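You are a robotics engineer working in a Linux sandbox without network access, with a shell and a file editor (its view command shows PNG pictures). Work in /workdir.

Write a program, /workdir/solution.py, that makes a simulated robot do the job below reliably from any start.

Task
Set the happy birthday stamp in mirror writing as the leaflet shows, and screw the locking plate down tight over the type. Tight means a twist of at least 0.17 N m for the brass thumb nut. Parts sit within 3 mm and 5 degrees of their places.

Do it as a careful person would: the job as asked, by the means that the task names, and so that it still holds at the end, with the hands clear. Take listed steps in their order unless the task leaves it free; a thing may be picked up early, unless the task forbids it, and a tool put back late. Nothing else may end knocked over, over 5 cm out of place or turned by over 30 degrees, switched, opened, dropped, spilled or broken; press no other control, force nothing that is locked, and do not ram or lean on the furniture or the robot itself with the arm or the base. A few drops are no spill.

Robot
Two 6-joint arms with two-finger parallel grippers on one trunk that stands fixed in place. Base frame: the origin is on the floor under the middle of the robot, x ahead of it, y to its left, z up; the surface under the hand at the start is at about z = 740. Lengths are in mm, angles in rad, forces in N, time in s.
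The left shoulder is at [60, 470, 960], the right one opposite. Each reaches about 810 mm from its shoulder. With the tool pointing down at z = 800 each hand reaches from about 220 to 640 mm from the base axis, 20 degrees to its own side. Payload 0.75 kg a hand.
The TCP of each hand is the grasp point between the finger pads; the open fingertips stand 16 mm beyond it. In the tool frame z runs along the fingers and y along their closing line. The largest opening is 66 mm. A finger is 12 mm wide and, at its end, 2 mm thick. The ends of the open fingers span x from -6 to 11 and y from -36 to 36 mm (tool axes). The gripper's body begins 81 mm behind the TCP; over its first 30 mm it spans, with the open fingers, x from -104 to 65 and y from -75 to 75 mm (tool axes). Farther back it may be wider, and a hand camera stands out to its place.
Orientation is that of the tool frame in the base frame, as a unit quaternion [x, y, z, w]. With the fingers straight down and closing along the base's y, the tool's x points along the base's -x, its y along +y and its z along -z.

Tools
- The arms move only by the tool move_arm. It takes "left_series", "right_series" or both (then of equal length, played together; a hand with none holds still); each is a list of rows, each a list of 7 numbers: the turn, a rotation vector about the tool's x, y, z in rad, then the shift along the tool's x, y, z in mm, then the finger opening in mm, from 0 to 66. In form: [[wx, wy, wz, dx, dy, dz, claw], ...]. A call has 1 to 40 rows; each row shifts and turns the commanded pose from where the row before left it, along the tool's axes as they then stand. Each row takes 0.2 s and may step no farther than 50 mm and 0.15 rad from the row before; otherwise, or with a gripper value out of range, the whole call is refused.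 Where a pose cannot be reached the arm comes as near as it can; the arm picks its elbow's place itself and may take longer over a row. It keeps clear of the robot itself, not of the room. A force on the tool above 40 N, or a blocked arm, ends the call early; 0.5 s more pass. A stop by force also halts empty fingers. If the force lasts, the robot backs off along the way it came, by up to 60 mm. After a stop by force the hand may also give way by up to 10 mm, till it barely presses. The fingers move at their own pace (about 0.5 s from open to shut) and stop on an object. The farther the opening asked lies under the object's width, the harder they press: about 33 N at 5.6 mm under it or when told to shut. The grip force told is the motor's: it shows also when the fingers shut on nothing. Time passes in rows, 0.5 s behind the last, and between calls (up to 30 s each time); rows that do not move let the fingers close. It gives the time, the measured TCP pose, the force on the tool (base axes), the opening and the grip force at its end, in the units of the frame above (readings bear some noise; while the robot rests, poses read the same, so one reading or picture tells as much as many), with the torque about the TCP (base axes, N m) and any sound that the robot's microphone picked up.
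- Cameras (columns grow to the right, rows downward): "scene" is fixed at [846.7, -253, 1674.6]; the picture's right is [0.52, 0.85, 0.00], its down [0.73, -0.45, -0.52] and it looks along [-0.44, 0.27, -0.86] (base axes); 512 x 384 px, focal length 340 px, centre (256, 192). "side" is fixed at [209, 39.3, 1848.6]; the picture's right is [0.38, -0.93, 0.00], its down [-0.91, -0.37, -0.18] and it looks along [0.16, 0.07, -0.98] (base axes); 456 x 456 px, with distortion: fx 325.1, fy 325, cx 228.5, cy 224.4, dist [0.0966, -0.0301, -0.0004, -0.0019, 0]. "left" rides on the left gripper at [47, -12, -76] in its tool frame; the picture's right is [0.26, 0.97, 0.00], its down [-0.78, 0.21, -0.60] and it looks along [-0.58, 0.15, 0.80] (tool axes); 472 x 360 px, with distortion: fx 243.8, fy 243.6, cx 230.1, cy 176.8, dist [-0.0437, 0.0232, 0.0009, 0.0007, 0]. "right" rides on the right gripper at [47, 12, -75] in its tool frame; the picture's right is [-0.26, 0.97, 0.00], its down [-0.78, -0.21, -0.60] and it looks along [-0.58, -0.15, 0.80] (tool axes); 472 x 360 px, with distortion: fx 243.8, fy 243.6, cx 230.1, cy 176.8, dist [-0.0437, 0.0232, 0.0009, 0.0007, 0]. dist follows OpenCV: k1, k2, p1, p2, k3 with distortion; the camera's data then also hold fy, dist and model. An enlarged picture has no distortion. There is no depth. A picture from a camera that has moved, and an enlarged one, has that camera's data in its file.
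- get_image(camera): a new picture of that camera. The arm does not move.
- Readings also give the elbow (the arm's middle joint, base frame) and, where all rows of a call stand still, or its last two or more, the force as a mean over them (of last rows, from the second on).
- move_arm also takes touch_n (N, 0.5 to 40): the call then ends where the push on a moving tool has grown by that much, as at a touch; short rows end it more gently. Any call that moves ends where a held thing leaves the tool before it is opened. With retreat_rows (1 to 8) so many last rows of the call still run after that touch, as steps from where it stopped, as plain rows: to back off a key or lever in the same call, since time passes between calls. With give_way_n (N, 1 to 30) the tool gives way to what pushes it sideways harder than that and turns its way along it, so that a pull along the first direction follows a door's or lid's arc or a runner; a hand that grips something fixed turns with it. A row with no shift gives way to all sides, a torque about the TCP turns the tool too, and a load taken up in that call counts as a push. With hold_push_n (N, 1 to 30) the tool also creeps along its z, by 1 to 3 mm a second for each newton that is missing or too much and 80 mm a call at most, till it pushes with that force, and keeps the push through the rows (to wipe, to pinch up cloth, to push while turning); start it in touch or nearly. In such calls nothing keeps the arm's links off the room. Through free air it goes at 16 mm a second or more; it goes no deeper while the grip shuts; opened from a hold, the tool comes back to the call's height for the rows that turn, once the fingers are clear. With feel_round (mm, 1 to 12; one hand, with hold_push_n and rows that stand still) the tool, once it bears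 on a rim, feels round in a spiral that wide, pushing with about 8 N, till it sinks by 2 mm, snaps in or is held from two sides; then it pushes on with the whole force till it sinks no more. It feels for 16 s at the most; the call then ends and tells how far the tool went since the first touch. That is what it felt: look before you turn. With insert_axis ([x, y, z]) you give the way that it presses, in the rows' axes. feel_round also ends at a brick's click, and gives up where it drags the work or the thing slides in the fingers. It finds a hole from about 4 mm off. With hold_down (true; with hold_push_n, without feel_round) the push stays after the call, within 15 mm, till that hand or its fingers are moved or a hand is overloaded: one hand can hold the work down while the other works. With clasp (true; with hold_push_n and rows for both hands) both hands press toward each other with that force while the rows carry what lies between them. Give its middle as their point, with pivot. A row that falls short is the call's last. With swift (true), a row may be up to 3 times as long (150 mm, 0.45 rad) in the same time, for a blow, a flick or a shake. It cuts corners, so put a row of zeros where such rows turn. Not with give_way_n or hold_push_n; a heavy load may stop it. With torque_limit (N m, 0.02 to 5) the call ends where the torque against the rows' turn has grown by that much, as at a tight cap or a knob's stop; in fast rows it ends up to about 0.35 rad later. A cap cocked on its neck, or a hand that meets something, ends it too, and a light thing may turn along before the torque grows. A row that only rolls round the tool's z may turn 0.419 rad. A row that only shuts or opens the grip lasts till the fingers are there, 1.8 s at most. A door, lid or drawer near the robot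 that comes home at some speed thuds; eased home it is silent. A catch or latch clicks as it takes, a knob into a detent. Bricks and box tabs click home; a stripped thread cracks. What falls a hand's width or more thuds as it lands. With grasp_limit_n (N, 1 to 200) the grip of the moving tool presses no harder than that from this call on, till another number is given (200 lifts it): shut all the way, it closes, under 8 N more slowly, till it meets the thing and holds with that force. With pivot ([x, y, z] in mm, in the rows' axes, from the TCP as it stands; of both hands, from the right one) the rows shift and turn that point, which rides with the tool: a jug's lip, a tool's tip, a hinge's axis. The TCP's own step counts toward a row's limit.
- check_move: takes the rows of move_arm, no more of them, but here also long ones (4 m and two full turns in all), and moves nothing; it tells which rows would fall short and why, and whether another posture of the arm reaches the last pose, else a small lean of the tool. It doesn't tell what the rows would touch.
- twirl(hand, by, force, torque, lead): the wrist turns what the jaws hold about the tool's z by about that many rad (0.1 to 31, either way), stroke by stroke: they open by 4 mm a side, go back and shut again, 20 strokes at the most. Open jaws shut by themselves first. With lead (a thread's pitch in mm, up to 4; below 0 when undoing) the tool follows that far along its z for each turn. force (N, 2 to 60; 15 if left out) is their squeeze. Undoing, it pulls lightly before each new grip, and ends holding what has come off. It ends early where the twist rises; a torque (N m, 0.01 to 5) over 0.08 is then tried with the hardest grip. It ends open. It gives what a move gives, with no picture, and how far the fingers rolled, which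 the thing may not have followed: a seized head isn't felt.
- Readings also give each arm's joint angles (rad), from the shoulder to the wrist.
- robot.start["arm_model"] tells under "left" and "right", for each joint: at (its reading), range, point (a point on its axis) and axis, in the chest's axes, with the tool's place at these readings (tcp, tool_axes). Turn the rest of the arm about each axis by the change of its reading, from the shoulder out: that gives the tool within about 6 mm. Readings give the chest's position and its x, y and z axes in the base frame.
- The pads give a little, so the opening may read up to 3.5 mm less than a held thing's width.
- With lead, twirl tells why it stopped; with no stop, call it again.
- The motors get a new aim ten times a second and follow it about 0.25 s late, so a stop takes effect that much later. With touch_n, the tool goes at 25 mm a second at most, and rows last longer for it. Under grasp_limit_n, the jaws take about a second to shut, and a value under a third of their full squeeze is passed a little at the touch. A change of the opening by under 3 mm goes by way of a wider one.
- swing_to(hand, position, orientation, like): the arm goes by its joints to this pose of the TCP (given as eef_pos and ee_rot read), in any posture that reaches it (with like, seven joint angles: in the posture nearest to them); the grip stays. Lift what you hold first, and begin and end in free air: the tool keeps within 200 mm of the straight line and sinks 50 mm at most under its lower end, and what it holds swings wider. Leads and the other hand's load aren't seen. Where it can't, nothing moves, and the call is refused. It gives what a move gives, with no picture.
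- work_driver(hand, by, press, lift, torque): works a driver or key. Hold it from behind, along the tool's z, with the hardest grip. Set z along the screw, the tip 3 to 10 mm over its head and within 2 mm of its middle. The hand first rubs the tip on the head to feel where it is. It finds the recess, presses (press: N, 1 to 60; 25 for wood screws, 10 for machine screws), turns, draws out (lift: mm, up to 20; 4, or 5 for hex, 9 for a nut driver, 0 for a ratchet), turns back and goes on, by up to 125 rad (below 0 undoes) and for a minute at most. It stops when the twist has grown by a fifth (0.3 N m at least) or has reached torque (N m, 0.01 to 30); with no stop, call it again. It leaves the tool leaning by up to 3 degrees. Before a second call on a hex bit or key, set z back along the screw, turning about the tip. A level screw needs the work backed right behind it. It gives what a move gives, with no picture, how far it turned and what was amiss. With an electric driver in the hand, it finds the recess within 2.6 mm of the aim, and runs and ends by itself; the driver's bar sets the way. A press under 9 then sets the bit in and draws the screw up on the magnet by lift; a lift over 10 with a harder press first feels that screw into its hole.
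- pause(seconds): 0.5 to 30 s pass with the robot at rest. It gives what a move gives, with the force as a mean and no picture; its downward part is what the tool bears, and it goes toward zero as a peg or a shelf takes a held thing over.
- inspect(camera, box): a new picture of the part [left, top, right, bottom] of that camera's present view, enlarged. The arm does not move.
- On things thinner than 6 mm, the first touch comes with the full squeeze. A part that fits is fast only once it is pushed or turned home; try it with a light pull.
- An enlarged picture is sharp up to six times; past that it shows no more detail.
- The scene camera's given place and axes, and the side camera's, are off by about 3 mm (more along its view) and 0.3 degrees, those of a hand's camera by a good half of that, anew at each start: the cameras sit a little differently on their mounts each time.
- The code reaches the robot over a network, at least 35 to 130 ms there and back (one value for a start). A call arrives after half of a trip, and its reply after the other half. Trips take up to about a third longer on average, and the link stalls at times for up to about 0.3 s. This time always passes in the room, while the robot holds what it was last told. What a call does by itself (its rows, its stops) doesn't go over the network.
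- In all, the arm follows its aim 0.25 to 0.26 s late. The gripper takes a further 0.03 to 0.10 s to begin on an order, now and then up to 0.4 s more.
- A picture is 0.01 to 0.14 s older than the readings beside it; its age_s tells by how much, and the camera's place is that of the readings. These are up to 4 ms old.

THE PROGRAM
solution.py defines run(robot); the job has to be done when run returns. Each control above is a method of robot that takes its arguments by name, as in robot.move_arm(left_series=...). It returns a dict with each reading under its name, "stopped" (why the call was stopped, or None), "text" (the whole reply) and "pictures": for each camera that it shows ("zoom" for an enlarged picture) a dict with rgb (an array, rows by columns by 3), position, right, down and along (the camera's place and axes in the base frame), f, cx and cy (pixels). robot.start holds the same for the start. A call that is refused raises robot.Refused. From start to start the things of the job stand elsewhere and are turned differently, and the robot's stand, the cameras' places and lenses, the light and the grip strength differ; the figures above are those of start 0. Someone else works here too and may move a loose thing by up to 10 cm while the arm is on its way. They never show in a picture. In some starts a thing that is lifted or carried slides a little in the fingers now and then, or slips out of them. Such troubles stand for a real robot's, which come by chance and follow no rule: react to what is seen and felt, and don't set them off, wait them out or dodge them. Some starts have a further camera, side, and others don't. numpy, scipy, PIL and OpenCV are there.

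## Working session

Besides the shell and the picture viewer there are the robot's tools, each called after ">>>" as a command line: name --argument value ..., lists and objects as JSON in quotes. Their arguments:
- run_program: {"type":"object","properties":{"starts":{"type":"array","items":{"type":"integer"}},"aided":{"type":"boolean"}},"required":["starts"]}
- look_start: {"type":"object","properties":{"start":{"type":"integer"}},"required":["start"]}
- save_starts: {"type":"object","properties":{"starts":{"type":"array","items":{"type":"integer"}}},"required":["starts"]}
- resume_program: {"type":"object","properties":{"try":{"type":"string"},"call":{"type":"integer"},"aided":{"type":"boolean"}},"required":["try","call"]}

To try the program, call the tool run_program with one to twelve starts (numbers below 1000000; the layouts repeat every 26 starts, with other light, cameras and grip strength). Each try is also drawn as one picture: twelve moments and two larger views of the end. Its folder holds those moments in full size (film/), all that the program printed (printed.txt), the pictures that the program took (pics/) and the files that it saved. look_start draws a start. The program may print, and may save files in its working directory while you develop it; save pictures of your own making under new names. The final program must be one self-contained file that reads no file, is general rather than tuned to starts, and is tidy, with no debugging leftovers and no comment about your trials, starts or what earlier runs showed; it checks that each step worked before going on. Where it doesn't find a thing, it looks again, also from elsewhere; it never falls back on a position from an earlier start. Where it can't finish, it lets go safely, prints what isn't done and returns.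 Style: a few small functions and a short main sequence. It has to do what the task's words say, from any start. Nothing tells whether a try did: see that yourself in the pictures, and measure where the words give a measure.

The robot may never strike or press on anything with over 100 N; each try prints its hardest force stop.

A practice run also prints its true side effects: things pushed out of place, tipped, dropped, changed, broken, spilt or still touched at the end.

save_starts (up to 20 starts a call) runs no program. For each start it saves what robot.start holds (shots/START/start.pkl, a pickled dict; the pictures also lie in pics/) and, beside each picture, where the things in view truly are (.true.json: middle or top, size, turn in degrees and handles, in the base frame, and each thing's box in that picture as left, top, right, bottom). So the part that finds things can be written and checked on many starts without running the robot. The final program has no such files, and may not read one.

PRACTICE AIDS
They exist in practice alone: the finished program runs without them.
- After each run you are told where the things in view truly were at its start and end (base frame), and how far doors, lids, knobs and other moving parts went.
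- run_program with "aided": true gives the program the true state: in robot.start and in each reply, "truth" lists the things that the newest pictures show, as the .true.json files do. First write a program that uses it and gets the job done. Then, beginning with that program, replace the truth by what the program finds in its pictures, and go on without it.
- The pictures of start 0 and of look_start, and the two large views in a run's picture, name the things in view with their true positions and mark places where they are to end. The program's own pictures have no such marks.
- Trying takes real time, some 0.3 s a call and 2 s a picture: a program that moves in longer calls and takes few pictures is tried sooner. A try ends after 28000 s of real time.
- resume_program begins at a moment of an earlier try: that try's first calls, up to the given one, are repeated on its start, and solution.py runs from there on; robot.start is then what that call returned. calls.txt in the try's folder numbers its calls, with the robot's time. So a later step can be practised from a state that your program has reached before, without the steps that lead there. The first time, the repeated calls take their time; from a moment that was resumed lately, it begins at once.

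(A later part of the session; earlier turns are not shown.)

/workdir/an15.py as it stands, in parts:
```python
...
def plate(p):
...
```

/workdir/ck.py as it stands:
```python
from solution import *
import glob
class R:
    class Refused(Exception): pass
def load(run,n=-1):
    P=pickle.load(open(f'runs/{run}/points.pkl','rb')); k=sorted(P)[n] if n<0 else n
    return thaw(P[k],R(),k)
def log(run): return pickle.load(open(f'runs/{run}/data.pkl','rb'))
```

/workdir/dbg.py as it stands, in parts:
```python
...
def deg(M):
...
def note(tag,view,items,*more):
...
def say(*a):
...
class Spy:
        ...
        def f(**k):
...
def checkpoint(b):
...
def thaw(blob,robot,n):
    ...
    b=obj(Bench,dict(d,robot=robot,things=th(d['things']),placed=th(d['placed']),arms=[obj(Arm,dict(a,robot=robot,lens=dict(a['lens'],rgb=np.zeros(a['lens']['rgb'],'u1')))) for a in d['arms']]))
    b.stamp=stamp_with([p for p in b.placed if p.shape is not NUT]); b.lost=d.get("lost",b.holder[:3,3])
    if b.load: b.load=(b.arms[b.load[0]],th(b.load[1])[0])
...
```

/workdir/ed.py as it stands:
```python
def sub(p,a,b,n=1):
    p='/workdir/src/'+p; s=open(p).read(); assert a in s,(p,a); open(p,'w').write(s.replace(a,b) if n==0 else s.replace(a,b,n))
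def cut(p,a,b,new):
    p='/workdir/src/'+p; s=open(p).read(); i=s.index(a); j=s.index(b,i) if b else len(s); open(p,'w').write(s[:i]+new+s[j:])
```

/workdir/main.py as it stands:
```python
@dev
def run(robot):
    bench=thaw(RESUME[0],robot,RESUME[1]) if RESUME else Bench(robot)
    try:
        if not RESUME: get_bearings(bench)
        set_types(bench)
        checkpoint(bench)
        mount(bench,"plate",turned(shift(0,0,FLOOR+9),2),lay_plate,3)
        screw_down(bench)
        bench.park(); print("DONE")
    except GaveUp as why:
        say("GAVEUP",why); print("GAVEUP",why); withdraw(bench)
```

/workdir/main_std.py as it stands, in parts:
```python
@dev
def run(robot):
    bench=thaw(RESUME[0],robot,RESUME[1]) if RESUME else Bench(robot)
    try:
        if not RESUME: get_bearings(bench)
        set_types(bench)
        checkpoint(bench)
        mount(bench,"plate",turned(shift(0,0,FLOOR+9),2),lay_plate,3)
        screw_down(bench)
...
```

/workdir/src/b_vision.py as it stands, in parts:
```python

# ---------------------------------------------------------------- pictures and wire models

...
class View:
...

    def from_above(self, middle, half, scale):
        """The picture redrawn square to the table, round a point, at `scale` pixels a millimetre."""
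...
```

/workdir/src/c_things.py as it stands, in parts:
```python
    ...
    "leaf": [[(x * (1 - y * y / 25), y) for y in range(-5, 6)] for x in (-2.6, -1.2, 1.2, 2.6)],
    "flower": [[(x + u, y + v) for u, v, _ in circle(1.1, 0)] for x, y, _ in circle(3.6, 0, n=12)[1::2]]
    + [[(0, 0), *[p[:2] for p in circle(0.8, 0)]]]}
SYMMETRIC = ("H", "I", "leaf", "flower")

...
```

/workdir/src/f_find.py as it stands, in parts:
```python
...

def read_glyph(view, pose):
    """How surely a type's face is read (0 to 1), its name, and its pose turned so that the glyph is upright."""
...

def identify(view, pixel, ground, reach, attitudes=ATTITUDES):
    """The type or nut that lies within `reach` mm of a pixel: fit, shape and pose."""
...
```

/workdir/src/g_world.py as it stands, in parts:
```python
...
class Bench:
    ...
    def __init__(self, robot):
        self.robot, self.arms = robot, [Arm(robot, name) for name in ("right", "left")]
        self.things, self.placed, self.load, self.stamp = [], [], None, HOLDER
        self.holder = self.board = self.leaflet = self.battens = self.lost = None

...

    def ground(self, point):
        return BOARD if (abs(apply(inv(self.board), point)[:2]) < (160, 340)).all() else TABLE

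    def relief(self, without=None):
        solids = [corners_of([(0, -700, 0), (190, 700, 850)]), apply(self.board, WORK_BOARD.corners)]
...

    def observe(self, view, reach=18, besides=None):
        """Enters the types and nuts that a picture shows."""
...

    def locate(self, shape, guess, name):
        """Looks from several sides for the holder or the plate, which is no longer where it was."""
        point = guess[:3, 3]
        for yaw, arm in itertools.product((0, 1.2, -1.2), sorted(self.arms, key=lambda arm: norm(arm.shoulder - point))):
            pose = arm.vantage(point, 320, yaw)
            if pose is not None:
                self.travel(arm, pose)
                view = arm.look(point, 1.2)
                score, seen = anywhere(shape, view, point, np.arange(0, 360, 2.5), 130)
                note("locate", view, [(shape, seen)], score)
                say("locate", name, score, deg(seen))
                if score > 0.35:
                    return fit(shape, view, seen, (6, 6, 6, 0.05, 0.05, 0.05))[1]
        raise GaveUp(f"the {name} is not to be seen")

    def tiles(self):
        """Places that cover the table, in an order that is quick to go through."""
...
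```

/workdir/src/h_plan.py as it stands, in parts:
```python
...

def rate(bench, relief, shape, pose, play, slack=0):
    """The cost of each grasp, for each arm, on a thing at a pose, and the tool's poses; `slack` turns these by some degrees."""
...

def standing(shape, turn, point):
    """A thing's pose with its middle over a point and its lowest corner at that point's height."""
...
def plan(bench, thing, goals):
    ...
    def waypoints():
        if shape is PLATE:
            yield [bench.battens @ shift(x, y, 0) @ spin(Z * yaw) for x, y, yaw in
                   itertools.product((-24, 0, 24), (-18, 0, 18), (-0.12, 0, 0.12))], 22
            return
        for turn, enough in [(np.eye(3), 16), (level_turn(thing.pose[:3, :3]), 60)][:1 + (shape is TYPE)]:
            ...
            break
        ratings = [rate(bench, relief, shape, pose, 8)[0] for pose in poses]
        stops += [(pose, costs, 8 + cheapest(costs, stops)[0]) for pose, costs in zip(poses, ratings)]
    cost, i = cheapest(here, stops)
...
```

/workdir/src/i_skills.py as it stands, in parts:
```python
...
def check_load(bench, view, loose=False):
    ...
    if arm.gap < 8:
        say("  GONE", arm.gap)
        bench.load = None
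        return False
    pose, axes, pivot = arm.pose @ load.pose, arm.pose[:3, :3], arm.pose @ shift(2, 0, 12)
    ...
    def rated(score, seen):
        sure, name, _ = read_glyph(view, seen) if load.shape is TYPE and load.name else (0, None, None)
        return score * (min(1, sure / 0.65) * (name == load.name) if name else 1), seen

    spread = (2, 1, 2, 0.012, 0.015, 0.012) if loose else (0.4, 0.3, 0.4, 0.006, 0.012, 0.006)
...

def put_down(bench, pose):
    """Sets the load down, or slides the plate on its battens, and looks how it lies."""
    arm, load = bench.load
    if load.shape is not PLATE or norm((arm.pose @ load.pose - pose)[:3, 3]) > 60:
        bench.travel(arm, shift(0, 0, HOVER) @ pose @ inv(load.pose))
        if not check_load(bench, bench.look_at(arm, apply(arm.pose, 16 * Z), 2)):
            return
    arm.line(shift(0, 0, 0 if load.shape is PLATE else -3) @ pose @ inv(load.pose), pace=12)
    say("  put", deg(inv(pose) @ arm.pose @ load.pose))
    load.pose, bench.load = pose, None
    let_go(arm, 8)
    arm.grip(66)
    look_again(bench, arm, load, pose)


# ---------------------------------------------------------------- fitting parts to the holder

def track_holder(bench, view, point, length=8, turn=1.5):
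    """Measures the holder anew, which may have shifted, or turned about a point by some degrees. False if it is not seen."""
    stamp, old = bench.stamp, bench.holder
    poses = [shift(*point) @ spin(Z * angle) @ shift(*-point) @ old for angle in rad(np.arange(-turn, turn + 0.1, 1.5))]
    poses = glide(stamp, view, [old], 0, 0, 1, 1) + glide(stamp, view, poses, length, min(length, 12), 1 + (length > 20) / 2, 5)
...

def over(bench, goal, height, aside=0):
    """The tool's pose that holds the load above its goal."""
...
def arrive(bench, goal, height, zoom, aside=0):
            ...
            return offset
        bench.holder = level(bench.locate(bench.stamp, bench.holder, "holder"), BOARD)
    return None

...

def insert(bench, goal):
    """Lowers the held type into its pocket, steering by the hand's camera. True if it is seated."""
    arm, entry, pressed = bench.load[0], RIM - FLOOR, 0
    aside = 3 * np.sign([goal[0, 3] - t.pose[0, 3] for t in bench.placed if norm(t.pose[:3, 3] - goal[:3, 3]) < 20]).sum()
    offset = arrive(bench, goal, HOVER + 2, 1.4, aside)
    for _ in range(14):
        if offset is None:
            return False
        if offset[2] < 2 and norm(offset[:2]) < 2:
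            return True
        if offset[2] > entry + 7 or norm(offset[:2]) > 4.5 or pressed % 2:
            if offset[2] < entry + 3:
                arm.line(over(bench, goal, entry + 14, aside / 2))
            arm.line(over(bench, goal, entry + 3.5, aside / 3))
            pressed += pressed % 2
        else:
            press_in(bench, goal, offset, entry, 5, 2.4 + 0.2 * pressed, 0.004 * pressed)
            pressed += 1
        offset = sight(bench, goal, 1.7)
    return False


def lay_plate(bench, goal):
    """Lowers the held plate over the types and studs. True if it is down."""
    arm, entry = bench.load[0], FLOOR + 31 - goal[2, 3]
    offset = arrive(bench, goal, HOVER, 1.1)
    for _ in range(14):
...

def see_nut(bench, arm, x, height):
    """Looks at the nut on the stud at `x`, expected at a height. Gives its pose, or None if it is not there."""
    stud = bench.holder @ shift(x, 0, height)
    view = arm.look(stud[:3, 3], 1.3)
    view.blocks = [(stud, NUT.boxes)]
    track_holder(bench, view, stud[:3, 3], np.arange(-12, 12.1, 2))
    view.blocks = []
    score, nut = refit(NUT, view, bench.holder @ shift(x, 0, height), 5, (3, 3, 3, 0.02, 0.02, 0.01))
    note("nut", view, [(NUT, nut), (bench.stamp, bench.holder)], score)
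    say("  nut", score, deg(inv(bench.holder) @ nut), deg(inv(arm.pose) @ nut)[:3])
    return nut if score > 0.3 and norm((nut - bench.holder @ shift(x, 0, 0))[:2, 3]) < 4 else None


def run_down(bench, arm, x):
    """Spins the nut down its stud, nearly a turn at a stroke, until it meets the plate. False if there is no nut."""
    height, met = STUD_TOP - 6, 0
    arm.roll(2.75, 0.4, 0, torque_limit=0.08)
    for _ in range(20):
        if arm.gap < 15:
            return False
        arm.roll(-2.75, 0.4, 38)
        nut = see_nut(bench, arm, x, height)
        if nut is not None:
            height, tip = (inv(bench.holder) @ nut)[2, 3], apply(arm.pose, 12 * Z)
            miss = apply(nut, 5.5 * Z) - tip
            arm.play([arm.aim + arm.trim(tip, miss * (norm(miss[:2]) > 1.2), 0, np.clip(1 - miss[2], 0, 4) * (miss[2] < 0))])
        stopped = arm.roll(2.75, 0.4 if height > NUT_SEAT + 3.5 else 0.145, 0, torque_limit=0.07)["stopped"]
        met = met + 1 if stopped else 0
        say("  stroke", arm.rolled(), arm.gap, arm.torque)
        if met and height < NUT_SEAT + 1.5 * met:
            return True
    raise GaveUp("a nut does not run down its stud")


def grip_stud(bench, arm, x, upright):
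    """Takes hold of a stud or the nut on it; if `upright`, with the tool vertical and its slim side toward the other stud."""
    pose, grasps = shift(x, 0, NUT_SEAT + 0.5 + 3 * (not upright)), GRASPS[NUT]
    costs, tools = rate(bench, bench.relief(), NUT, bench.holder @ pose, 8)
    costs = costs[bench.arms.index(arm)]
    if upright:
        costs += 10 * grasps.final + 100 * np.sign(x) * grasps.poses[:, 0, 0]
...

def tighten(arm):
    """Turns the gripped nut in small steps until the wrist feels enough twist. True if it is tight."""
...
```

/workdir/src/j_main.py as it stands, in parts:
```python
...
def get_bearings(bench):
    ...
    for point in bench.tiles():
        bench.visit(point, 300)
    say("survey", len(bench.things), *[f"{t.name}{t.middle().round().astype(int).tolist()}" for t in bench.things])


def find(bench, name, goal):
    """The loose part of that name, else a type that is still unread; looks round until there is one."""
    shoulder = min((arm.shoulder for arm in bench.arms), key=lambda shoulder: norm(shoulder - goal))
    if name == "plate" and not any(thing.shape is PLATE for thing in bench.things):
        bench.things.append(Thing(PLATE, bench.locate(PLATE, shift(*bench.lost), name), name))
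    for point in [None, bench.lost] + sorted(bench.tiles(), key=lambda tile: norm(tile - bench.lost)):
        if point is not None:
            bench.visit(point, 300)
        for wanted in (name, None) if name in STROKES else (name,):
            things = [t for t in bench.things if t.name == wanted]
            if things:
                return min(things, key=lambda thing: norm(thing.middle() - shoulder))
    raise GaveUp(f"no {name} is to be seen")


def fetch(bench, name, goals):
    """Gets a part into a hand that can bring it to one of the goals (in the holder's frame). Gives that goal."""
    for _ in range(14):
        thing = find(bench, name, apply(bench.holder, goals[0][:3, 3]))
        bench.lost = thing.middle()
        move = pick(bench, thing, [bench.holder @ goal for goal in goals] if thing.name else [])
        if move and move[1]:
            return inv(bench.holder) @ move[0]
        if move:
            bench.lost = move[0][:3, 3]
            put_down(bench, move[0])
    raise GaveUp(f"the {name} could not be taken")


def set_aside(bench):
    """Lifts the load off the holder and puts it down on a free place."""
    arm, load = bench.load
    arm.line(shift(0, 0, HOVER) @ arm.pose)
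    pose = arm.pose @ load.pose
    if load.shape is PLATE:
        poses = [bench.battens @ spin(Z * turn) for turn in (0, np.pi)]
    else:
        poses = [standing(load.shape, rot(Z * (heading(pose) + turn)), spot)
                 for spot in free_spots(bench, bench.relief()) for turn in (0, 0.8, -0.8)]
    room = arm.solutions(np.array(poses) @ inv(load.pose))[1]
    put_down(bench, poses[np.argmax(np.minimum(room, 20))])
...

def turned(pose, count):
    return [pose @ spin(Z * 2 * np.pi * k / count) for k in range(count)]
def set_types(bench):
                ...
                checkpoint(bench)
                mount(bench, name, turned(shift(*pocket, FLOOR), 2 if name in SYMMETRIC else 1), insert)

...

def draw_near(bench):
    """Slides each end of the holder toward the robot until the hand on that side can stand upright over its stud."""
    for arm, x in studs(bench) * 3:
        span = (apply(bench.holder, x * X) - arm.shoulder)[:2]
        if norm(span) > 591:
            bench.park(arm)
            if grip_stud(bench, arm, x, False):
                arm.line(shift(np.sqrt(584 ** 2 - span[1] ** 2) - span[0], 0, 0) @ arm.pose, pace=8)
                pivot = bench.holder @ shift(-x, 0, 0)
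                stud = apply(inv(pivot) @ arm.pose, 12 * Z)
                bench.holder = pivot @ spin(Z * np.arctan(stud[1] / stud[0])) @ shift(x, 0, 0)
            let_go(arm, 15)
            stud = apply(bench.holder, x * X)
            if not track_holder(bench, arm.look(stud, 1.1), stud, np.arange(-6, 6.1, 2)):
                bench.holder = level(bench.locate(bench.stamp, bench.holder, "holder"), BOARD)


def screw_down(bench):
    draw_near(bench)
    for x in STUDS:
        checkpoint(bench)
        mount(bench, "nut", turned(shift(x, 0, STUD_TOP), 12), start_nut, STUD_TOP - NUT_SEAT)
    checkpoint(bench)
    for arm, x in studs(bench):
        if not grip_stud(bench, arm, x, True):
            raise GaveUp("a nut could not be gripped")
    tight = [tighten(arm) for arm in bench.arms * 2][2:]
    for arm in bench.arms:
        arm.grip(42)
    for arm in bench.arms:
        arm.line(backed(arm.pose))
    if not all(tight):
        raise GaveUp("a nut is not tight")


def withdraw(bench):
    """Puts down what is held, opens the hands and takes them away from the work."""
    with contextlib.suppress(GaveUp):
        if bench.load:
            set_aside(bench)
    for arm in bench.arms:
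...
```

View /workdir/v/a.png

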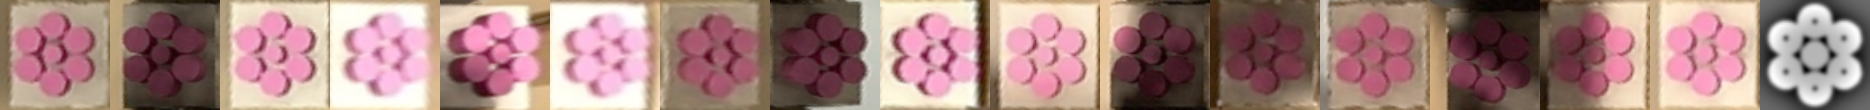

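```bash
cd /workdir && python - <<'E'
from ed import *
cut('f_find.py','def read_glyph(','def identify(','''def read_glyph(view, pose, names=STROKES):
    """How surely a type's face is read (0 to 1), its name, and its pose turned so that the glyph is upright."""
    steps, sight = np.arange(-34, 35) / 5.06, apply(inv(pose), view.pose[:3, 3]) - 33 * Z
    pixels = view.project(apply(pose, np.dstack([*np.meshgrid(steps, steps), np.full((69, 69), 32.5)])))
    if sight[2] < 0.35 * norm(sight) or view.clear(pixels.reshape(-1, 2)).mean() < 0.9:
        return 0, None, pose
    face, found = np.log(sample(view.rgb, pixels) + np.float32(10)), []
    for name in names:
        ink = sharpened(face @ np.float32(INKS.get(name, (-0.3, -0.3, -0.3))))
        found += [(cv2.matchTemplate(np.rot90(ink, k).copy(), GLYPHS[name], cv2.TM_CCOEFF_NORMED).max(), name, k)
                  for k in range(2 if name in SYMMETRIC else 4)]
    score, name, k = max(found)
    return score, name, pose @ spin(Z * k * np.pi / 2)


''')
sub('c_things.py','SYMMETRIC = ','INKS = {"flower": (0.5, -1, 0.4), "leaf": (-1, 0.7, -0.1)}        # how their colours stand out, in log RGB\nSYMMETRIC = ')
sub('c_things.py','''[[(x + u, y + v) for u, v, _ in circle(1.1, 0)] for x, y, _ in circle(3.6, 0, n=12)[1::2]]
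    + [[(0, 0), *[p[:2] for p in circle(0.8, 0)]]]}''','''[[(x, y)] + [(x + u, y + v) for u, v, _ in circle(1, 0)] for x, y, _ in circle(3.5, 0, n=12)[1::2] + [(0, 0, 0)]]}''')
E
./mk.sh; python an32.py | cut -c1-420; python - <<'E'
from solution import *
F=pickle.load(open('faces.pkl','rb'))
for n,x in F.items():
    m=[]
    for s,img,*w in x:
        face=np.log(img+np.float32(10)); r=sorted(((cv2.matchTemplate(np.rot90(sharpened(face@np.float32(INKS.get(g,(-.3,)*3))),k).copy(),GLYPHS[g],5).max(),g,k) for g in GLYPHS for k in range(2 if g in SYMMETRIC else 4)),reverse=True)
        m.append((round(float(r[0][0]-r[1][0]),2),round(float(r[0][0]),2),r[1][1],r[1][2],*w))
    print(n,sorted(m)[:2])
E
```

```text
P 19 [0.61 0.78 0.81 0.93]; A 21 [0.53 0.72 0.8  0.92]; H 24 [0.48 0.76 0.81 0.93]; flower 24 [0.68 0.78 0.84 0.89]; leaf 33 [0.68 0.77 0.82 0.93]; Y 19 [0.56 0.77 0.84 0.94]; T 6 [0.63 0.78 0.82 0.83]; R 9 [0.71 0.73 0.83 0.91]; I 6 [0.66 0.73 0.83 0.87]; B 8 [0.57 0.74 0.81 0.86]; D 11 [0.26 0.74 0.82 0.89]; [(0.79, 'hover'), (0.81, 'lifted'), (0.82, 'hover'), (0.77, 'hover'), (0.68, 'lifted'), (0.75, 'set'), (0.77
P [(0.07, 0.69, 'R', 0, 'lifted', '15', 43), (0.08, 0.61, 'H', 0, 'lifted', '0', 41)]
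A [(0.24, 0.53, 'leaf', 0, 'lifted', '19', 142), (0.28, 0.62, 'Y', 2, 'lifted', '1', 47)]
H [(0.02, 0.48, 'B', 0, 'lifted', '19', 121), (0.16, 0.61, 'B', 2, 'lifted', '19', 127)]
flower [(0.28, 0.7, 'T', 3, 'set', '1', 101), (0.3, 0.68, 'R', 1, 'lifted', '1', 69)]
leaf [(0.32, 0.68, 'T', 1, 'set', '1', 107), (0.37, 0.77, 'P', 0, 'lifted', '0', 108)]
Y [(0.14, 0.56, 'P', 0, 'lifted', '19', 77), (0.14, 0.67, 'A', 2, 'lifted', '1', 178)]
T [(0.14, 0.63, 'I', 0, 'lifted', '19', 100), (0.19, 0.81, 'I', 0, 'set', '1', 114)]
R [(0.1, 0.85, 'P', 0, 'hover', '19', 105), (0.1, 0.85, 'P', 0, 'set', '19', 110)]
I [(0.06, 0.66, 'T', 2, 'lifted', '19', 112), (0.08, 0.7, 'T', 2, 'lifted', '1', 130)]
B [(0.11, 0.57, 'P', 2, 'lifted', '19', 118), (0.13, 0.68, 'D', 0, 'lifted', '1', 144)]
D [(0.0, 0.26, 'P', 0, 'hover', '15', 97), (0.11, 0.68, 'B', 0, 'lifted', '1', 163)]
```

```bash
cd /workdir && python - <<'E'
from ed import *
# ---- world
sub('g_world.py','''        self.things, self.placed, self.load, self.stamp = [], [], None, HOLDER
''','''        self.things, self.placed, self.load, self.stamp, self.known = [], [], None, HOLDER, 0
''')
cut('g_world.py','    def ground(self','    def relief(','''    def count(self):
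        """How many of the types and nuts are accounted for."""
        return min(sum(thing.shape is not PLATE for thing in self.things + self.placed), len(POCKETS) + len(STUDS))

    def ground(self, point):
        if (abs(apply(inv(self.holder), point)[:2]) < (127, 34)).all():
            return BOARD + (NUT_SEAT if any(part.shape is PLATE for part in self.placed) else RIM)
        return BOARD if (abs(apply(inv(self.board), point)[:2]) < (160, 340)).all() else TABLE

''')
cut('g_world.py','    def observe(self','    def locate(','''    def enter(self, view, pixel):
        """Enters the type or nut near a pixel, if there is one, and masks it in the picture."""
        point = view.on_level(pixel, BOARD + 10)
        sight = view.pose[:3, 3] - point
        if apply(inv(self.board), point)[0] < -215 or sight[2] < 0.45 * norm(sight) or not view.clear(pixel[None])[0]:
            return False
        score, shape, pose = identify(view, pixel, self.ground(point), 18)
        if score < 0.36 + 0.06 * (self.ground(point) > BOARD):
            return False
        middle = apply(pose, shape.middle)
        if any(norm(middle - apply(self.holder, part.middle())) < 12 for part in self.placed):
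            return False
        near = [t for t in self.things if t.shape is shape and norm((t.middle() - middle)[:2]) < 13]
        if not near:
            near = [Thing(shape, pose, "nut" if shape is NUT else None)]
            self.things += near
        self.update(near[0], view, score, pose)
        view.cover(shape, pose, 1.2)
        return True

    def observe(self, view):
        """Enters the types and nuts that a picture shows beside the large things."""
        scale, tried = view.focal / norm(view.on_level(view.size / 2, BOARD) - view.pose[:3, 3]), []
        for _ in range(2):
            clear = view.open.copy()
            for shape, pose in [(self.stamp, self.holder), (LEAFLET, self.leaflet @ shift(12, 0, 0)), (PLATE, self.battens)]:
                view.hide(apply(pose, shape.corners * [1.03, 1.1 if shape is not LEAFLET else 1, 1]))
            spots = [spot for spot in view.spots(min(scale, 3))[:12] if all(norm(spot - other) > 3 * scale for other in tried)]
            view.open, tried = clear, tried + spots
            if not sum(self.enter(view, spot) for spot in spots):
                break
        note("observe", view, [(t.shape, t.pose) for t in self.things])

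    def view_from_above(self, point, distance, zoom, yaw=0.0):
        """A picture of a place by the nearer hand, or None if neither gets there."""
        for arm in sorted(self.arms, key=lambda arm: norm(arm.shoulder - point)):
            pose = arm.vantage(point, distance, yaw)
            if pose is not None:
                self.travel(arm, pose, None if self.load else 66)
                return self.look_at(arm, point, zoom)
        return None

    def visit(self, point, yaw=0.0):
        view = self.view_from_above(point, 300, 2.4, yaw)
        if view:
            self.observe(view)

    def comb(self, pose, shape):
        """Looks for a part that lies on or against the holder or the plate."""
        for x in (-64, 64):
            view = self.view_from_above(apply(pose, (x, 0, 15)), 230, 2.2, heading(pose) % np.pi - np.pi / 2)
            if view:
                for part in self.placed:
                    if part.shape is not PLATE:
                        view.cover(part.shape, self.holder @ part.pose, 1.2)
                for u, y in itertools.product(range(x - 56, x + 57, 28), (-42, -14, 14, 42)):
                    self.enter(view, view.project(apply(pose, (u, y, shape.corners[0, 2] + 15))))
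                note("comb", view, [(t.shape, t.pose) for t in self.things])

    def look_round(self, done):
        """Looks at more and more places, from where a part was last seen outward, until `done()`."""
        tiles = sorted(self.tiles(), key=lambda tile: norm(tile - self.lost))
        looks = [(self.visit, point) for point in [self.lost] + tiles]
        looks.insert(1 if norm(self.lost - self.holder[:3, 3]) < 170 else 5, (self.comb, self.holder, HOLDER))
        looks.insert(6, (self.comb, self.battens, PLATE))
        for look, *place in looks + [(self.visit, tile + (45, 60, 0), 1.2) for tile in tiles]:
            if done():
                return
            say("look round", look.__name__)
            look(*place)

''')
cut('g_world.py','    def locate(','    def tiles(','''    def locate(self, shape, guess, name):
        """Looks from several sides for the holder or the plate, which is no longer where it was."""
        for yaw in (0, 1.2, -1.2):
            view = self.view_from_above(guess[:3, 3], 320, 1.2, yaw)
            if view:
                view.blocks = view.blocks if shape is PLATE else []
                score, seen = anywhere(shape, view, guess[:3, 3], np.arange(0, 360, 2.5), 130)
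                note("locate", view, [(shape, seen)], score)
                say("locate", name, score, deg(seen))
                if score > 0.4:
                    return fit(shape, view, seen, (6, 6, 6, 0.05, 0.05, 0.05))[1]
        raise GaveUp(f"the {name} is not to be seen")

''')
sub('b_vision.py','''    def from_above(''','''    def cover(self, shape, pose, margin):
        """Masks a thing."""
        for box in shape.boxes:
            self.hide(apply(pose, corners_of(box + [[-margin], [margin]])))
        self.fields = {}

    def from_above(''')
# ---- plans
cut('h_plan.py','def rate(','def standing(','''def strain(bench, relief, tools, widths, play):
    """For each arm, the cost of bringing the hand to each of the poses and opening it there: reach, lean and clearance."""
    tilt, roll = np.arccos(np.clip(-tools[:, 2, 2], -1, 1)), np.arcsin(np.clip(tools[:, 2, 1], -1, 1))
    room = np.array([np.minimum(*(arm.solutions(shift(0, 0, up) @ tools)[1] for up in (0, HOVER))) for arm in bench.arms])
    costs = np.where((room > 2) & (tilt < 1.1) & (abs(roll) < 0.45), np.maximum(25 - room, 0) ** 2 / 150, np.inf)
    k = np.flatnonzero(np.isfinite(costs).any(0))
    points = hand_points(widths[k], play) @ tools[k, :3, :3].transpose(0, 2, 1) + tools[k, None, :3, 3]
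    hit, close, near = (relief.depth(points, margin) for margin in range(3))
    costs[:, k] += 30 * np.clip(hit, 0, 4) + 2 * np.clip(close + 1, 0, 1.5) + 0.4 * np.clip(near + 2.5, 0, 2.5)
    return costs + (tilt / 0.5) ** 2 + (roll / 0.15) ** 2


def rate(bench, relief, shape, pose, play, slack=0):
    """The cost of each grasp, for each arm, on a thing at a pose, and the tool's poses; `slack` turns these by some degrees."""
    grasps = GRASPS[shape]
    tools = pose @ grasps.poses
    tips, turn = tools[:, :3, 3] + 12 * tools[:, :3, 2], spin(Z * rad(slack))
    tools = turn @ tools
    tools[:, :3, 3] += tips - apply(turn, tips)
    return strain(bench, relief, tools, grasps.widths, play) + grasps.costs + (slack / 8) ** 2, tools


''')
sub('h_plan.py','''            yield [bench.battens @ shift(x, y, 0) @ spin(Z * yaw) for x, y, yaw in
                   itertools.product((-24, 0, 24), (-18, 0, 18), (-0.12, 0, 0.12))], 22
''','''            poses = [bench.battens @ shift(x, y, 0) @ spin(Z * yaw) for x, y, yaw in
                     itertools.product((-24, 0, 24), (-27, -14, 0, 14, 27), (-0.24, -0.12, 0, 0.12, 0.24))]
            yield [pose for pose in poses if relief.depth(apply(pose, PLATE.points), 2) < 2], 22
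''')
sub('h_plan.py','''        ratings = [rate(bench, relief, shape, pose, 8)[0] for pose in poses]
''','''        ratings = [rate(bench, relief, shape, pose, 8)[0] for pose in poses]
''')
open('src/h_plan.py','a').write('''

def resting_place(bench, wanted):
    """Where to set the load down as it really sits in the fingers: the pose to bring it to, and the one it will settle in."""
    arm, load = bench.load
    relief, shape, hinge = bench.relief(), load.shape, load.pose[1, :3]
    places = [(0, wanted[:3, :3], apply(wanted, shape.middle) * [1, 1, 0] + BOARD * Z)]
    turns = [(4, wanted[:3, :3])] + [(40, rot(rad(tilt))) for tilt in (90 * Y, -90 * Y, 98 * X, -98 * X) if shape is TYPE]
    places += [(cost, rot(Z * yaw) @ turn, spot) for spot in free_spots(bench, relief) for cost, turn in turns
               for yaw in rad(np.arange(0, 360, 30))]
    costs, poses, settled = zip(*[(cost + abs(lean) / 2, standing(shape, turn @ rot(hinge * rad(lean)), spot), standing(shape, turn, spot))
                                  for cost, turn, spot in places for lean in (0, 7, -7, 14, -14)])
    costs += strain(bench, relief, np.array(poses) @ inv(load.pose), np.full(len(poses), arm.gap + 1), 8)[bench.arms.index(arm)]
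    say("  rest", np.argmin(costs), costs.min())
    return poses[np.argmin(costs)], settled[np.argmin(costs)]
''')
# ---- skills
sub('i_skills.py','''        say("  GONE", arm.gap)
        bench.load = None
''','''        say("  GONE", arm.gap)
        bench.load, bench.lost = None, arm.pose[:3, 3] * [1, 1, 0] + BOARD * Z
''')
sub('i_skills.py','''        sure, name, _ = read_glyph(view, seen) if load.shape is TYPE and load.name else (0, None, None)
        return score * (min(1, sure / 0.65) * (name == load.name) if name else 1), seen
''','''        sure, name, _ = read_glyph(view, seen, [load.name]) if load.name in STROKES else (0, None, None)
        return score * (min(1, sure / 0.62) if name else 1), seen
''')
cut('i_skills.py','def put_down(','# ------','''def put_down(bench, pose):
    """Sets the load down, or slides the plate on its battens, and looks how it lies."""
    arm, load = bench.load
    pose, settled = (pose, pose) if load.shape is PLATE else resting_place(bench, pose)
    if load.shape is not PLATE or norm((arm.pose @ load.pose - pose)[:3, 3]) > 60:
        bench.travel(arm, shift(0, 0, HOVER) @ pose @ inv(load.pose))
        if not check_load(bench, bench.look_at(arm, apply(arm.pose, 16 * Z), 2)):
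            return
        if load.shape is not PLATE:
            pose, settled = resting_place(bench, settled)
            if norm((arm.pose @ load.pose - pose)[:2, 3]) > 20:
                bench.travel(arm, shift(0, 0, HOVER) @ pose @ inv(load.pose))
    arm.line(shift(0, 0, 0 if load.shape is PLATE else -3) @ pose @ inv(load.pose), pace=12)
    say("  put", deg(inv(pose) @ arm.pose @ load.pose))
    load.pose, bench.load, bench.lost = settled, None, settled[:3, 3]
    let_go(arm, 8)
    arm.grip(66)
    look_again(bench, arm, load, settled)


''')
cut('i_skills.py','def track_holder(','def over(','''def track_holder(bench, view, point, anew=False, turn=1.5):
    """Measures the holder, which may have shifted, or turned about a point by some degrees. False if it is not seen.

    `anew` means that it has been out of sight, so that it may be far off.
    """
    stamp, old, lift = bench.stamp, bench.holder, 1.5 if anew else 0.7
    poses = [shift(*point) @ spin(Z * angle) @ shift(*-point) @ old for angle in rad(np.arange(-turn, turn + 0.1, 1.5))]
    poses = [old] + glide(stamp, view, poses, 8, 8, 1, 4) + (glide(stamp, view, [old], 105, 12, 1.5, 3) if anew else [])
    found = [fit(stamp, view, pose, (2, 2, lift, 0.008, 0.008, 0.02), (4, 3, 2, 2)) for pose in poses]

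    def moved(pose):
        return apply(pose @ inv(old), point) - point

    score, holder = max(found, key=lambda f: evidence(stamp, view, f[1]) - min(0.6 * norm(moved(f[1])), 8) - (moved(f[1])[2] / lift) ** 2)
    say("  holder", score, deg(inv(old) @ holder))
    if score < 0.35 or norm(moved(holder)) > 11:
        return False
    bench.holder = level(holder, holder[2, 3])
    return True


def relocate(bench):
    bench.holder = level(bench.locate(bench.stamp, bench.holder, "holder"), BOARD)


def sight(bench, goal, zoom, anew=False):
    """Takes a picture and gives the load's pose relative to its goal, or None if the load or the holder is gone."""
    arm, load = bench.load
    view = bench.look_at(arm, apply(arm.pose, 30 * Z), zoom)
    if not check_load(bench, view, anew):
        return None
    pose, view.blocks = arm.pose @ load.pose, []
    view.cover(load.shape, pose, 0.8)
    seen = track_holder(bench, view, pose[:3, 3], anew)
    say("   load", deg(inv(bench.holder @ goal) @ pose))
    note("sight", view, [(load.shape, pose), (bench.stamp, bench.holder)], 0, arm.name, arm.joints, arm.aim, goal)
    return untwist(inv(bench.holder @ goal) @ pose) if seen else None


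''')
sub('i_skills.py','''        bench.holder = level(bench.locate(bench.stamp, bench.holder, "holder"), BOARD)
    return None''','''        relocate(bench)
    return None''')
cut('i_skills.py','def insert(','def lay_plate(','''def insert(bench, goal):
    """Lowers the held type into its pocket, steering by the hand's camera. True if it is in."""
    arm, entry, pressed, inside = bench.load[0], RIM - FLOOR, 0, 0
    aside = 3 * np.sign([goal[0, 3] - t.pose[0, 3] for t in bench.placed if norm(t.pose[:3, 3] - goal[:3, 3]) < 20]).sum()
    offset = arrive(bench, goal, HOVER + 2, 1.2, aside)
    for _ in range(12):
        if offset is None:
            return False
        if offset[2] < 3.5 and norm(offset[:2]) < 2.2:
            if offset[2] < 1.8 or inside:
                return True
            press_in(bench, goal, offset, offset[2], 4, 1.2)
            inside += 1
        elif offset[2] > entry + 7 or norm(offset[:2]) > 4.5 or pressed % 2:
            if offset[2] < entry + 3:
                arm.line(over(bench, goal, entry + 14, aside / 2))
            arm.line(over(bench, goal, entry + 3.5, aside / 3))
            pressed += pressed % 2
        else:
            press_in(bench, goal, offset, entry, 5, 2.4 + 0.2 * pressed, 0.004 * pressed)
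            pressed += 1
        offset = sight(bench, goal, 1.6)
    return False


''')
cut('i_skills.py','def see_nut(','def tighten(','''def see_nut(bench, arm, x, height):
    """Looks at the nut on the stud at `x`, expected at a height. Gives its pose, or None if it is not there."""
    stud = bench.holder @ shift(x, 0, height)
    view = arm.look(stud[:3, 3], 1.2)
    score, nut = refit(NUT, view, stud, 9, (3, 3, 3, 0.02, 0.02, 0.01))
    view.cover(NUT, nut, 1)
    tracked = track_holder(bench, view, stud[:3, 3], turn=9)
    note("nut", view, [(NUT, nut), (bench.stamp, bench.holder)], score)
    say("  nut", score, deg(inv(bench.holder) @ nut), deg(inv(arm.pose) @ nut)[:3])
    if score < 0.3 or tracked and norm((nut - bench.holder @ shift(x, 0, 0))[:2, 3]) > 7:
        return None
    return nut


def centre_on_nut(bench, arm, x, height):
    """Brings the open fingers round the nut, just clear of the plate. Gives the nut's height, or None if it is not seen."""
    for _ in range(4):
        nut = see_nut(bench, arm, x, height)
        if nut is not None:
            height, tip = np.clip((inv(bench.holder) @ nut)[2, 3], NUT_SEAT, STUD_TOP), apply(arm.pose, 12 * Z)
            miss = apply(nut, 6.5 * Z) - tip
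            if norm(miss[:2]) < 4 and -3 < miss[2] < 1.8:
                arm.play([arm.aim + arm.trim(tip, miss * (norm(miss[:2]) > 1.2), 0, -miss[2] * (miss[2] < -1.5))])
                return height
        point = apply(bench.holder, (x, 0, height + 6.5)) if nut is None else tip + miss
        tool = frame(rot(np.cross(arm.pose[:3, 2], -Z)) @ arm.pose[:3, :3], point) @ shift(0, 0, -12)
        arm.line(shift(0, 0, 18) @ arm.pose, 46)
        arm.line(shift(0, 0, 18) @ tool)
        if nut is not None:
            settle(arm, tool, 40)
    return None


def run_down(bench, arm, x):
    """Spins the nut down its stud, nearly a turn at a stroke, until it meets the plate. False if there is no nut."""
    height, met = STUD_TOP - 7, 0
    arm.roll(2.75, 0.4, 0, torque_limit=0.08)
    for _ in range(20):
        arm.roll(-2.75, 0.4, 40)
        height = centre_on_nut(bench, arm, x, height)
        if height is None:
            return False
        stopped = arm.roll(2.75, 0.4 if height > NUT_SEAT + 3 else 0.145, 0, torque_limit=0.07)["stopped"]
        met = met + 1 if stopped else 0
        say("  stroke", arm.rolled(), arm.gap, arm.torque)
        if met and height < NUT_SEAT + 1.5 * met:
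            return True
    raise GaveUp("a nut does not run down its stud")


def grip_stud(bench, arm, x, upright):
    """Takes hold of a stud or the nut on it; if `upright`, with the tool vertical and its slim side toward the other stud."""
    pose, grasps = shift(x, 0, NUT_SEAT + (0.8 if upright else 3)), GRASPS[NUT]
    for _ in range(3):
        costs, tools = rate(bench, bench.relief(), NUT, bench.holder @ pose, 8)
        costs = costs[bench.arms.index(arm)] + (10 * grasps.final + 100 * np.sign(x) * grasps.poses[:, 0, 0] if upright else 0)
        k = np.argmin(costs)
        if not np.isfinite(costs[k]):
            raise GaveUp("a stud is out of reach")
        bench.fly(arm, backed(tools[k]), 66)
        if track_holder(bench, arm.look(apply(bench.holder, pose[:3, 3]), 1.1), tools[k][:3, 3], True, 6):
            settle(arm, bench.holder @ pose @ grasps.poses[k], 42)
            arm.grip(0)
            say("  stud", arm.name, arm.gap, arm.rolled(), k)
            if arm.gap > (20 if upright else 3):
                return
            let_go(arm, 20)
        elif not any(other.gap < 30 for other in bench.arms):
            relocate(bench)
    raise GaveUp("a stud could not be gripped")


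''')
# ---- main
sub('j_main.py','''        bench.visit(point, 300)
    say("survey"''','''        bench.visit(point)
    say("survey"''')
cut('j_main.py','def find(','def turned(','''def find(bench, name, goal):
    """The loose part of that name, else a type that is still unread. Whatever has gone missing is looked for first."""
    def candidates():
        return [t for t in bench.things if t.name == name] or [t for t in bench.things if t.name is None and name in STROKES]

    if name == "plate" and not candidates():
        bench.things.append(Thing(PLATE, bench.locate(PLATE, shift(*bench.lost), name), name))
    bench.look_round(lambda: bench.count() >= bench.known and candidates())
    bench.known = bench.count()
    if not candidates():
        raise GaveUp(f"no {name} is to be seen")
    shoulder = min((arm.shoulder for arm in bench.arms), key=lambda shoulder: norm(shoulder - goal))
    return min(candidates(), key=lambda thing: norm(thing.middle() - shoulder) - 1000 * (thing.pose[2, 3] > BOARD + 10))


def fetch(bench, name, goals):
    """Gets a part into a hand that can bring it to one of the goals (in the holder's frame). Gives that goal."""
    for _ in range(14):
        thing = find(bench, name, apply(bench.holder, goals[0][:3, 3]))
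        bench.lost = thing.middle()
        move = pick(bench, thing, [bench.holder @ goal for goal in goals] if thing.name else [])
        if move and move[1]:
            return inv(bench.holder) @ move[0]
        if move:
            put_down(bench, move[0])
    raise GaveUp(f"the {name} could not be taken")


def set_aside(bench):
    """Lifts the load off the holder and puts it down on a free place."""
    arm, load = bench.load
    arm.line(shift(0, 0, HOVER) @ arm.pose)
    yaw = heading(arm.pose @ load.pose)
    if load.shape is PLATE:
        put_down(bench, bench.battens @ spin(Z * np.pi * (np.cos(yaw - heading(bench.battens)) < 0)))
    else:
        put_down(bench, standing(load.shape, rot(Z * yaw), free_spots(bench, bench.relief())[0]))


def is_seated(bench, arm, part):
    """Checks that a part which the hand has just let go of is in its place; looks from farther off if in doubt."""
    for again in (False, True):
        point = apply(bench.holder, part.middle())
        view = bench.view_from_above(point, 190, 1.6) if again else bench.look_at(arm, point, 1.2)
        blocks, view.blocks = view.blocks, [(bench.holder @ part.pose, part.shape.boxes)]
        track_holder(bench, view, point, again)
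        view.blocks, place = blocks, bench.holder @ part.pose
        score, seen = refit(part.shape, view, place, 3, (3, 3, 3, 0.03, 0.03, 0.03))
        sure, name, turned = read_glyph(view, seen) if part.shape is TYPE else (0, None, None)
        offset = untwist(inv(place) @ seen)
        note("set", view, [(part.shape, seen)], score)
        say("SET", part.name, score, deg(inv(place) @ seen), sure, name)
        if (score > 0.35 or sure > 0.6 and name == part.name) and norm(offset[:3]) < 3.3 and norm(offset[3:]) < 0.08:
            return True
    return False


def mount(bench, name, goals, lower, seat):
    """Brings a part over one of its goals and `lower`s it there; it is to end at the height `seat`."""
    for _ in range(5):
        goal = fetch(bench, name, goals)
        arm, load = bench.load
        if lower(bench, goal):
            part = Thing(load.shape, shift(0, 0, seat - goal[2, 3]) @ goal, name)
            bench.load, bench.lost = None, apply(bench.holder, part.middle())
            done = part.shape is NUT and run_down(bench, arm, goal[0, 3])
            let_go(arm, 5.5)
            if done or part.shape is not NUT and is_seated(bench, arm, part):
                return bench.place(Thing(part.shape, shift(*part.pose[:3, 3]), name))
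        elif bench.load:
            set_aside(bench)
    raise GaveUp(f"the {name} would not go into its place")


''')
sub('j_main.py','1), insert)','1), insert, FLOOR)')
cut('j_main.py','def draw_near(','def withdraw(','''def draw_near(bench):
    """Slides each end of the holder toward the robot until the hand on that side can stand upright over its stud."""
    for arm, x in studs(bench) * 3:
        span = (apply(bench.holder, x * X) - arm.shoulder)[:2]
        if norm(span) > 586:
            bench.park(arm)
            grip_stud(bench, arm, x, False)
            arm.line(shift(np.sqrt(578 ** 2 - span[1] ** 2) - span[0], 0, 0) @ arm.pose, pace=8)
            pivot = bench.holder @ shift(-x, 0, 0)
            stud = apply(inv(pivot) @ arm.pose, 12 * Z)
            bench.holder = pivot @ spin(Z * np.arctan(stud[1] / stud[0])) @ shift(x, 0, 0)
            let_go(arm, 15)
            stud = apply(bench.holder, x * X)
            if not track_holder(bench, arm.look(stud, 1.1), stud, True, 6):
                relocate(bench)


def lock(bench):
    """Lays the plate over the type, runs both nuts down, and tightens each while the other hand holds the other."""
    draw_near(bench)
    checkpoint(bench)
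    mount(bench, "plate", turned(shift(0, 0, PLATE_SEAT + 2), 2), lay_plate, PLATE_SEAT)
    for x in STUDS:
        draw_near(bench)
        checkpoint(bench)
        mount(bench, "nut", turned(shift(x, 0, STUD_TOP), 12), start_nut, NUT_SEAT)
    draw_near(bench)
    checkpoint(bench)
    for arm, x in studs(bench):
        grip_stud(bench, arm, x, True)
    tight = [tighten(arm) for arm in bench.arms * 2][2:]
    for arm in bench.arms:
        arm.grip(42)
    for arm in bench.arms:
        arm.line(backed(arm.pose))
    if not all(tight):
        raise GaveUp("a nut is not tight")


''')
s=open('main.py').read().replace('''        checkpoint(bench)
        mount(bench,"plate",turned(shift(0,0,FLOOR+9),2),lay_plate,3)
        screw_down(bench)
''','''        lock(bench)
'''); open('main.py','w').write(s); open('main_std.py','w').write(s)
s=open('dbg.py').read().replace('b.lost=d.get("lost",b.holder[:3,3])','b.lost=d.get("lost",b.holder[:3,3]); b.known=d.get("known",0)'); open('dbg.py','w').write(s)
E
./mk.sh; python lint.py; python - <<'E'
from ck import *
import time
b=load('029_start1'); th=[t for t in b.things if t.shape is PLATE][0]
for dx in (0,-25):
    b.holder=shift(dx,0,0)@b.holder; p0=th.pose.copy()
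    for n in range(3):
        t=time.time(); c,arm,tool,k,dest,final=plan(b,th,[b.holder@g for g in turned(shift(0,0,21),2)])
        print(dx,round(c,1),arm.name,deg(dest),final,GRASPS[PLATE].poses[k,0,3].round(),round(np.degrees(np.arccos(-tool[2,2]))),round(time.time()-t,1))
        if final or c==np.inf: break
        th.pose=dest
    th.pose=p0
b=load('029_start15'); L=log('029_start15'); v=full(L[116][1]); t=time.time(); b.things=[]; b.observe(v); print([(x.name,x.middle().round(),x.pose[2,2].round(1)) for x in b.things],time.time()-t)
b.things=[]; b.observe(full(L[96][1])); print([(x.name,x.middle().round()) for x in b.things])
E
```

```text
undefined set()
0 inf right [530.45  44.25 768.44   0.     0.   -87.6 ] True -12.0 55 3.7
-25 inf right [505.45  44.25 768.44   0.     0.   -87.6 ] True -12.0 55 1.3
[('flower', array([364., 103., 763.]), np.float64(1.0)), ('nut', array([393.,  24., 747.]), np.float64(1.0)), (None, array([386.,   4., 751.]), np.float64(0.0))] 5.541210174560547
[]
```

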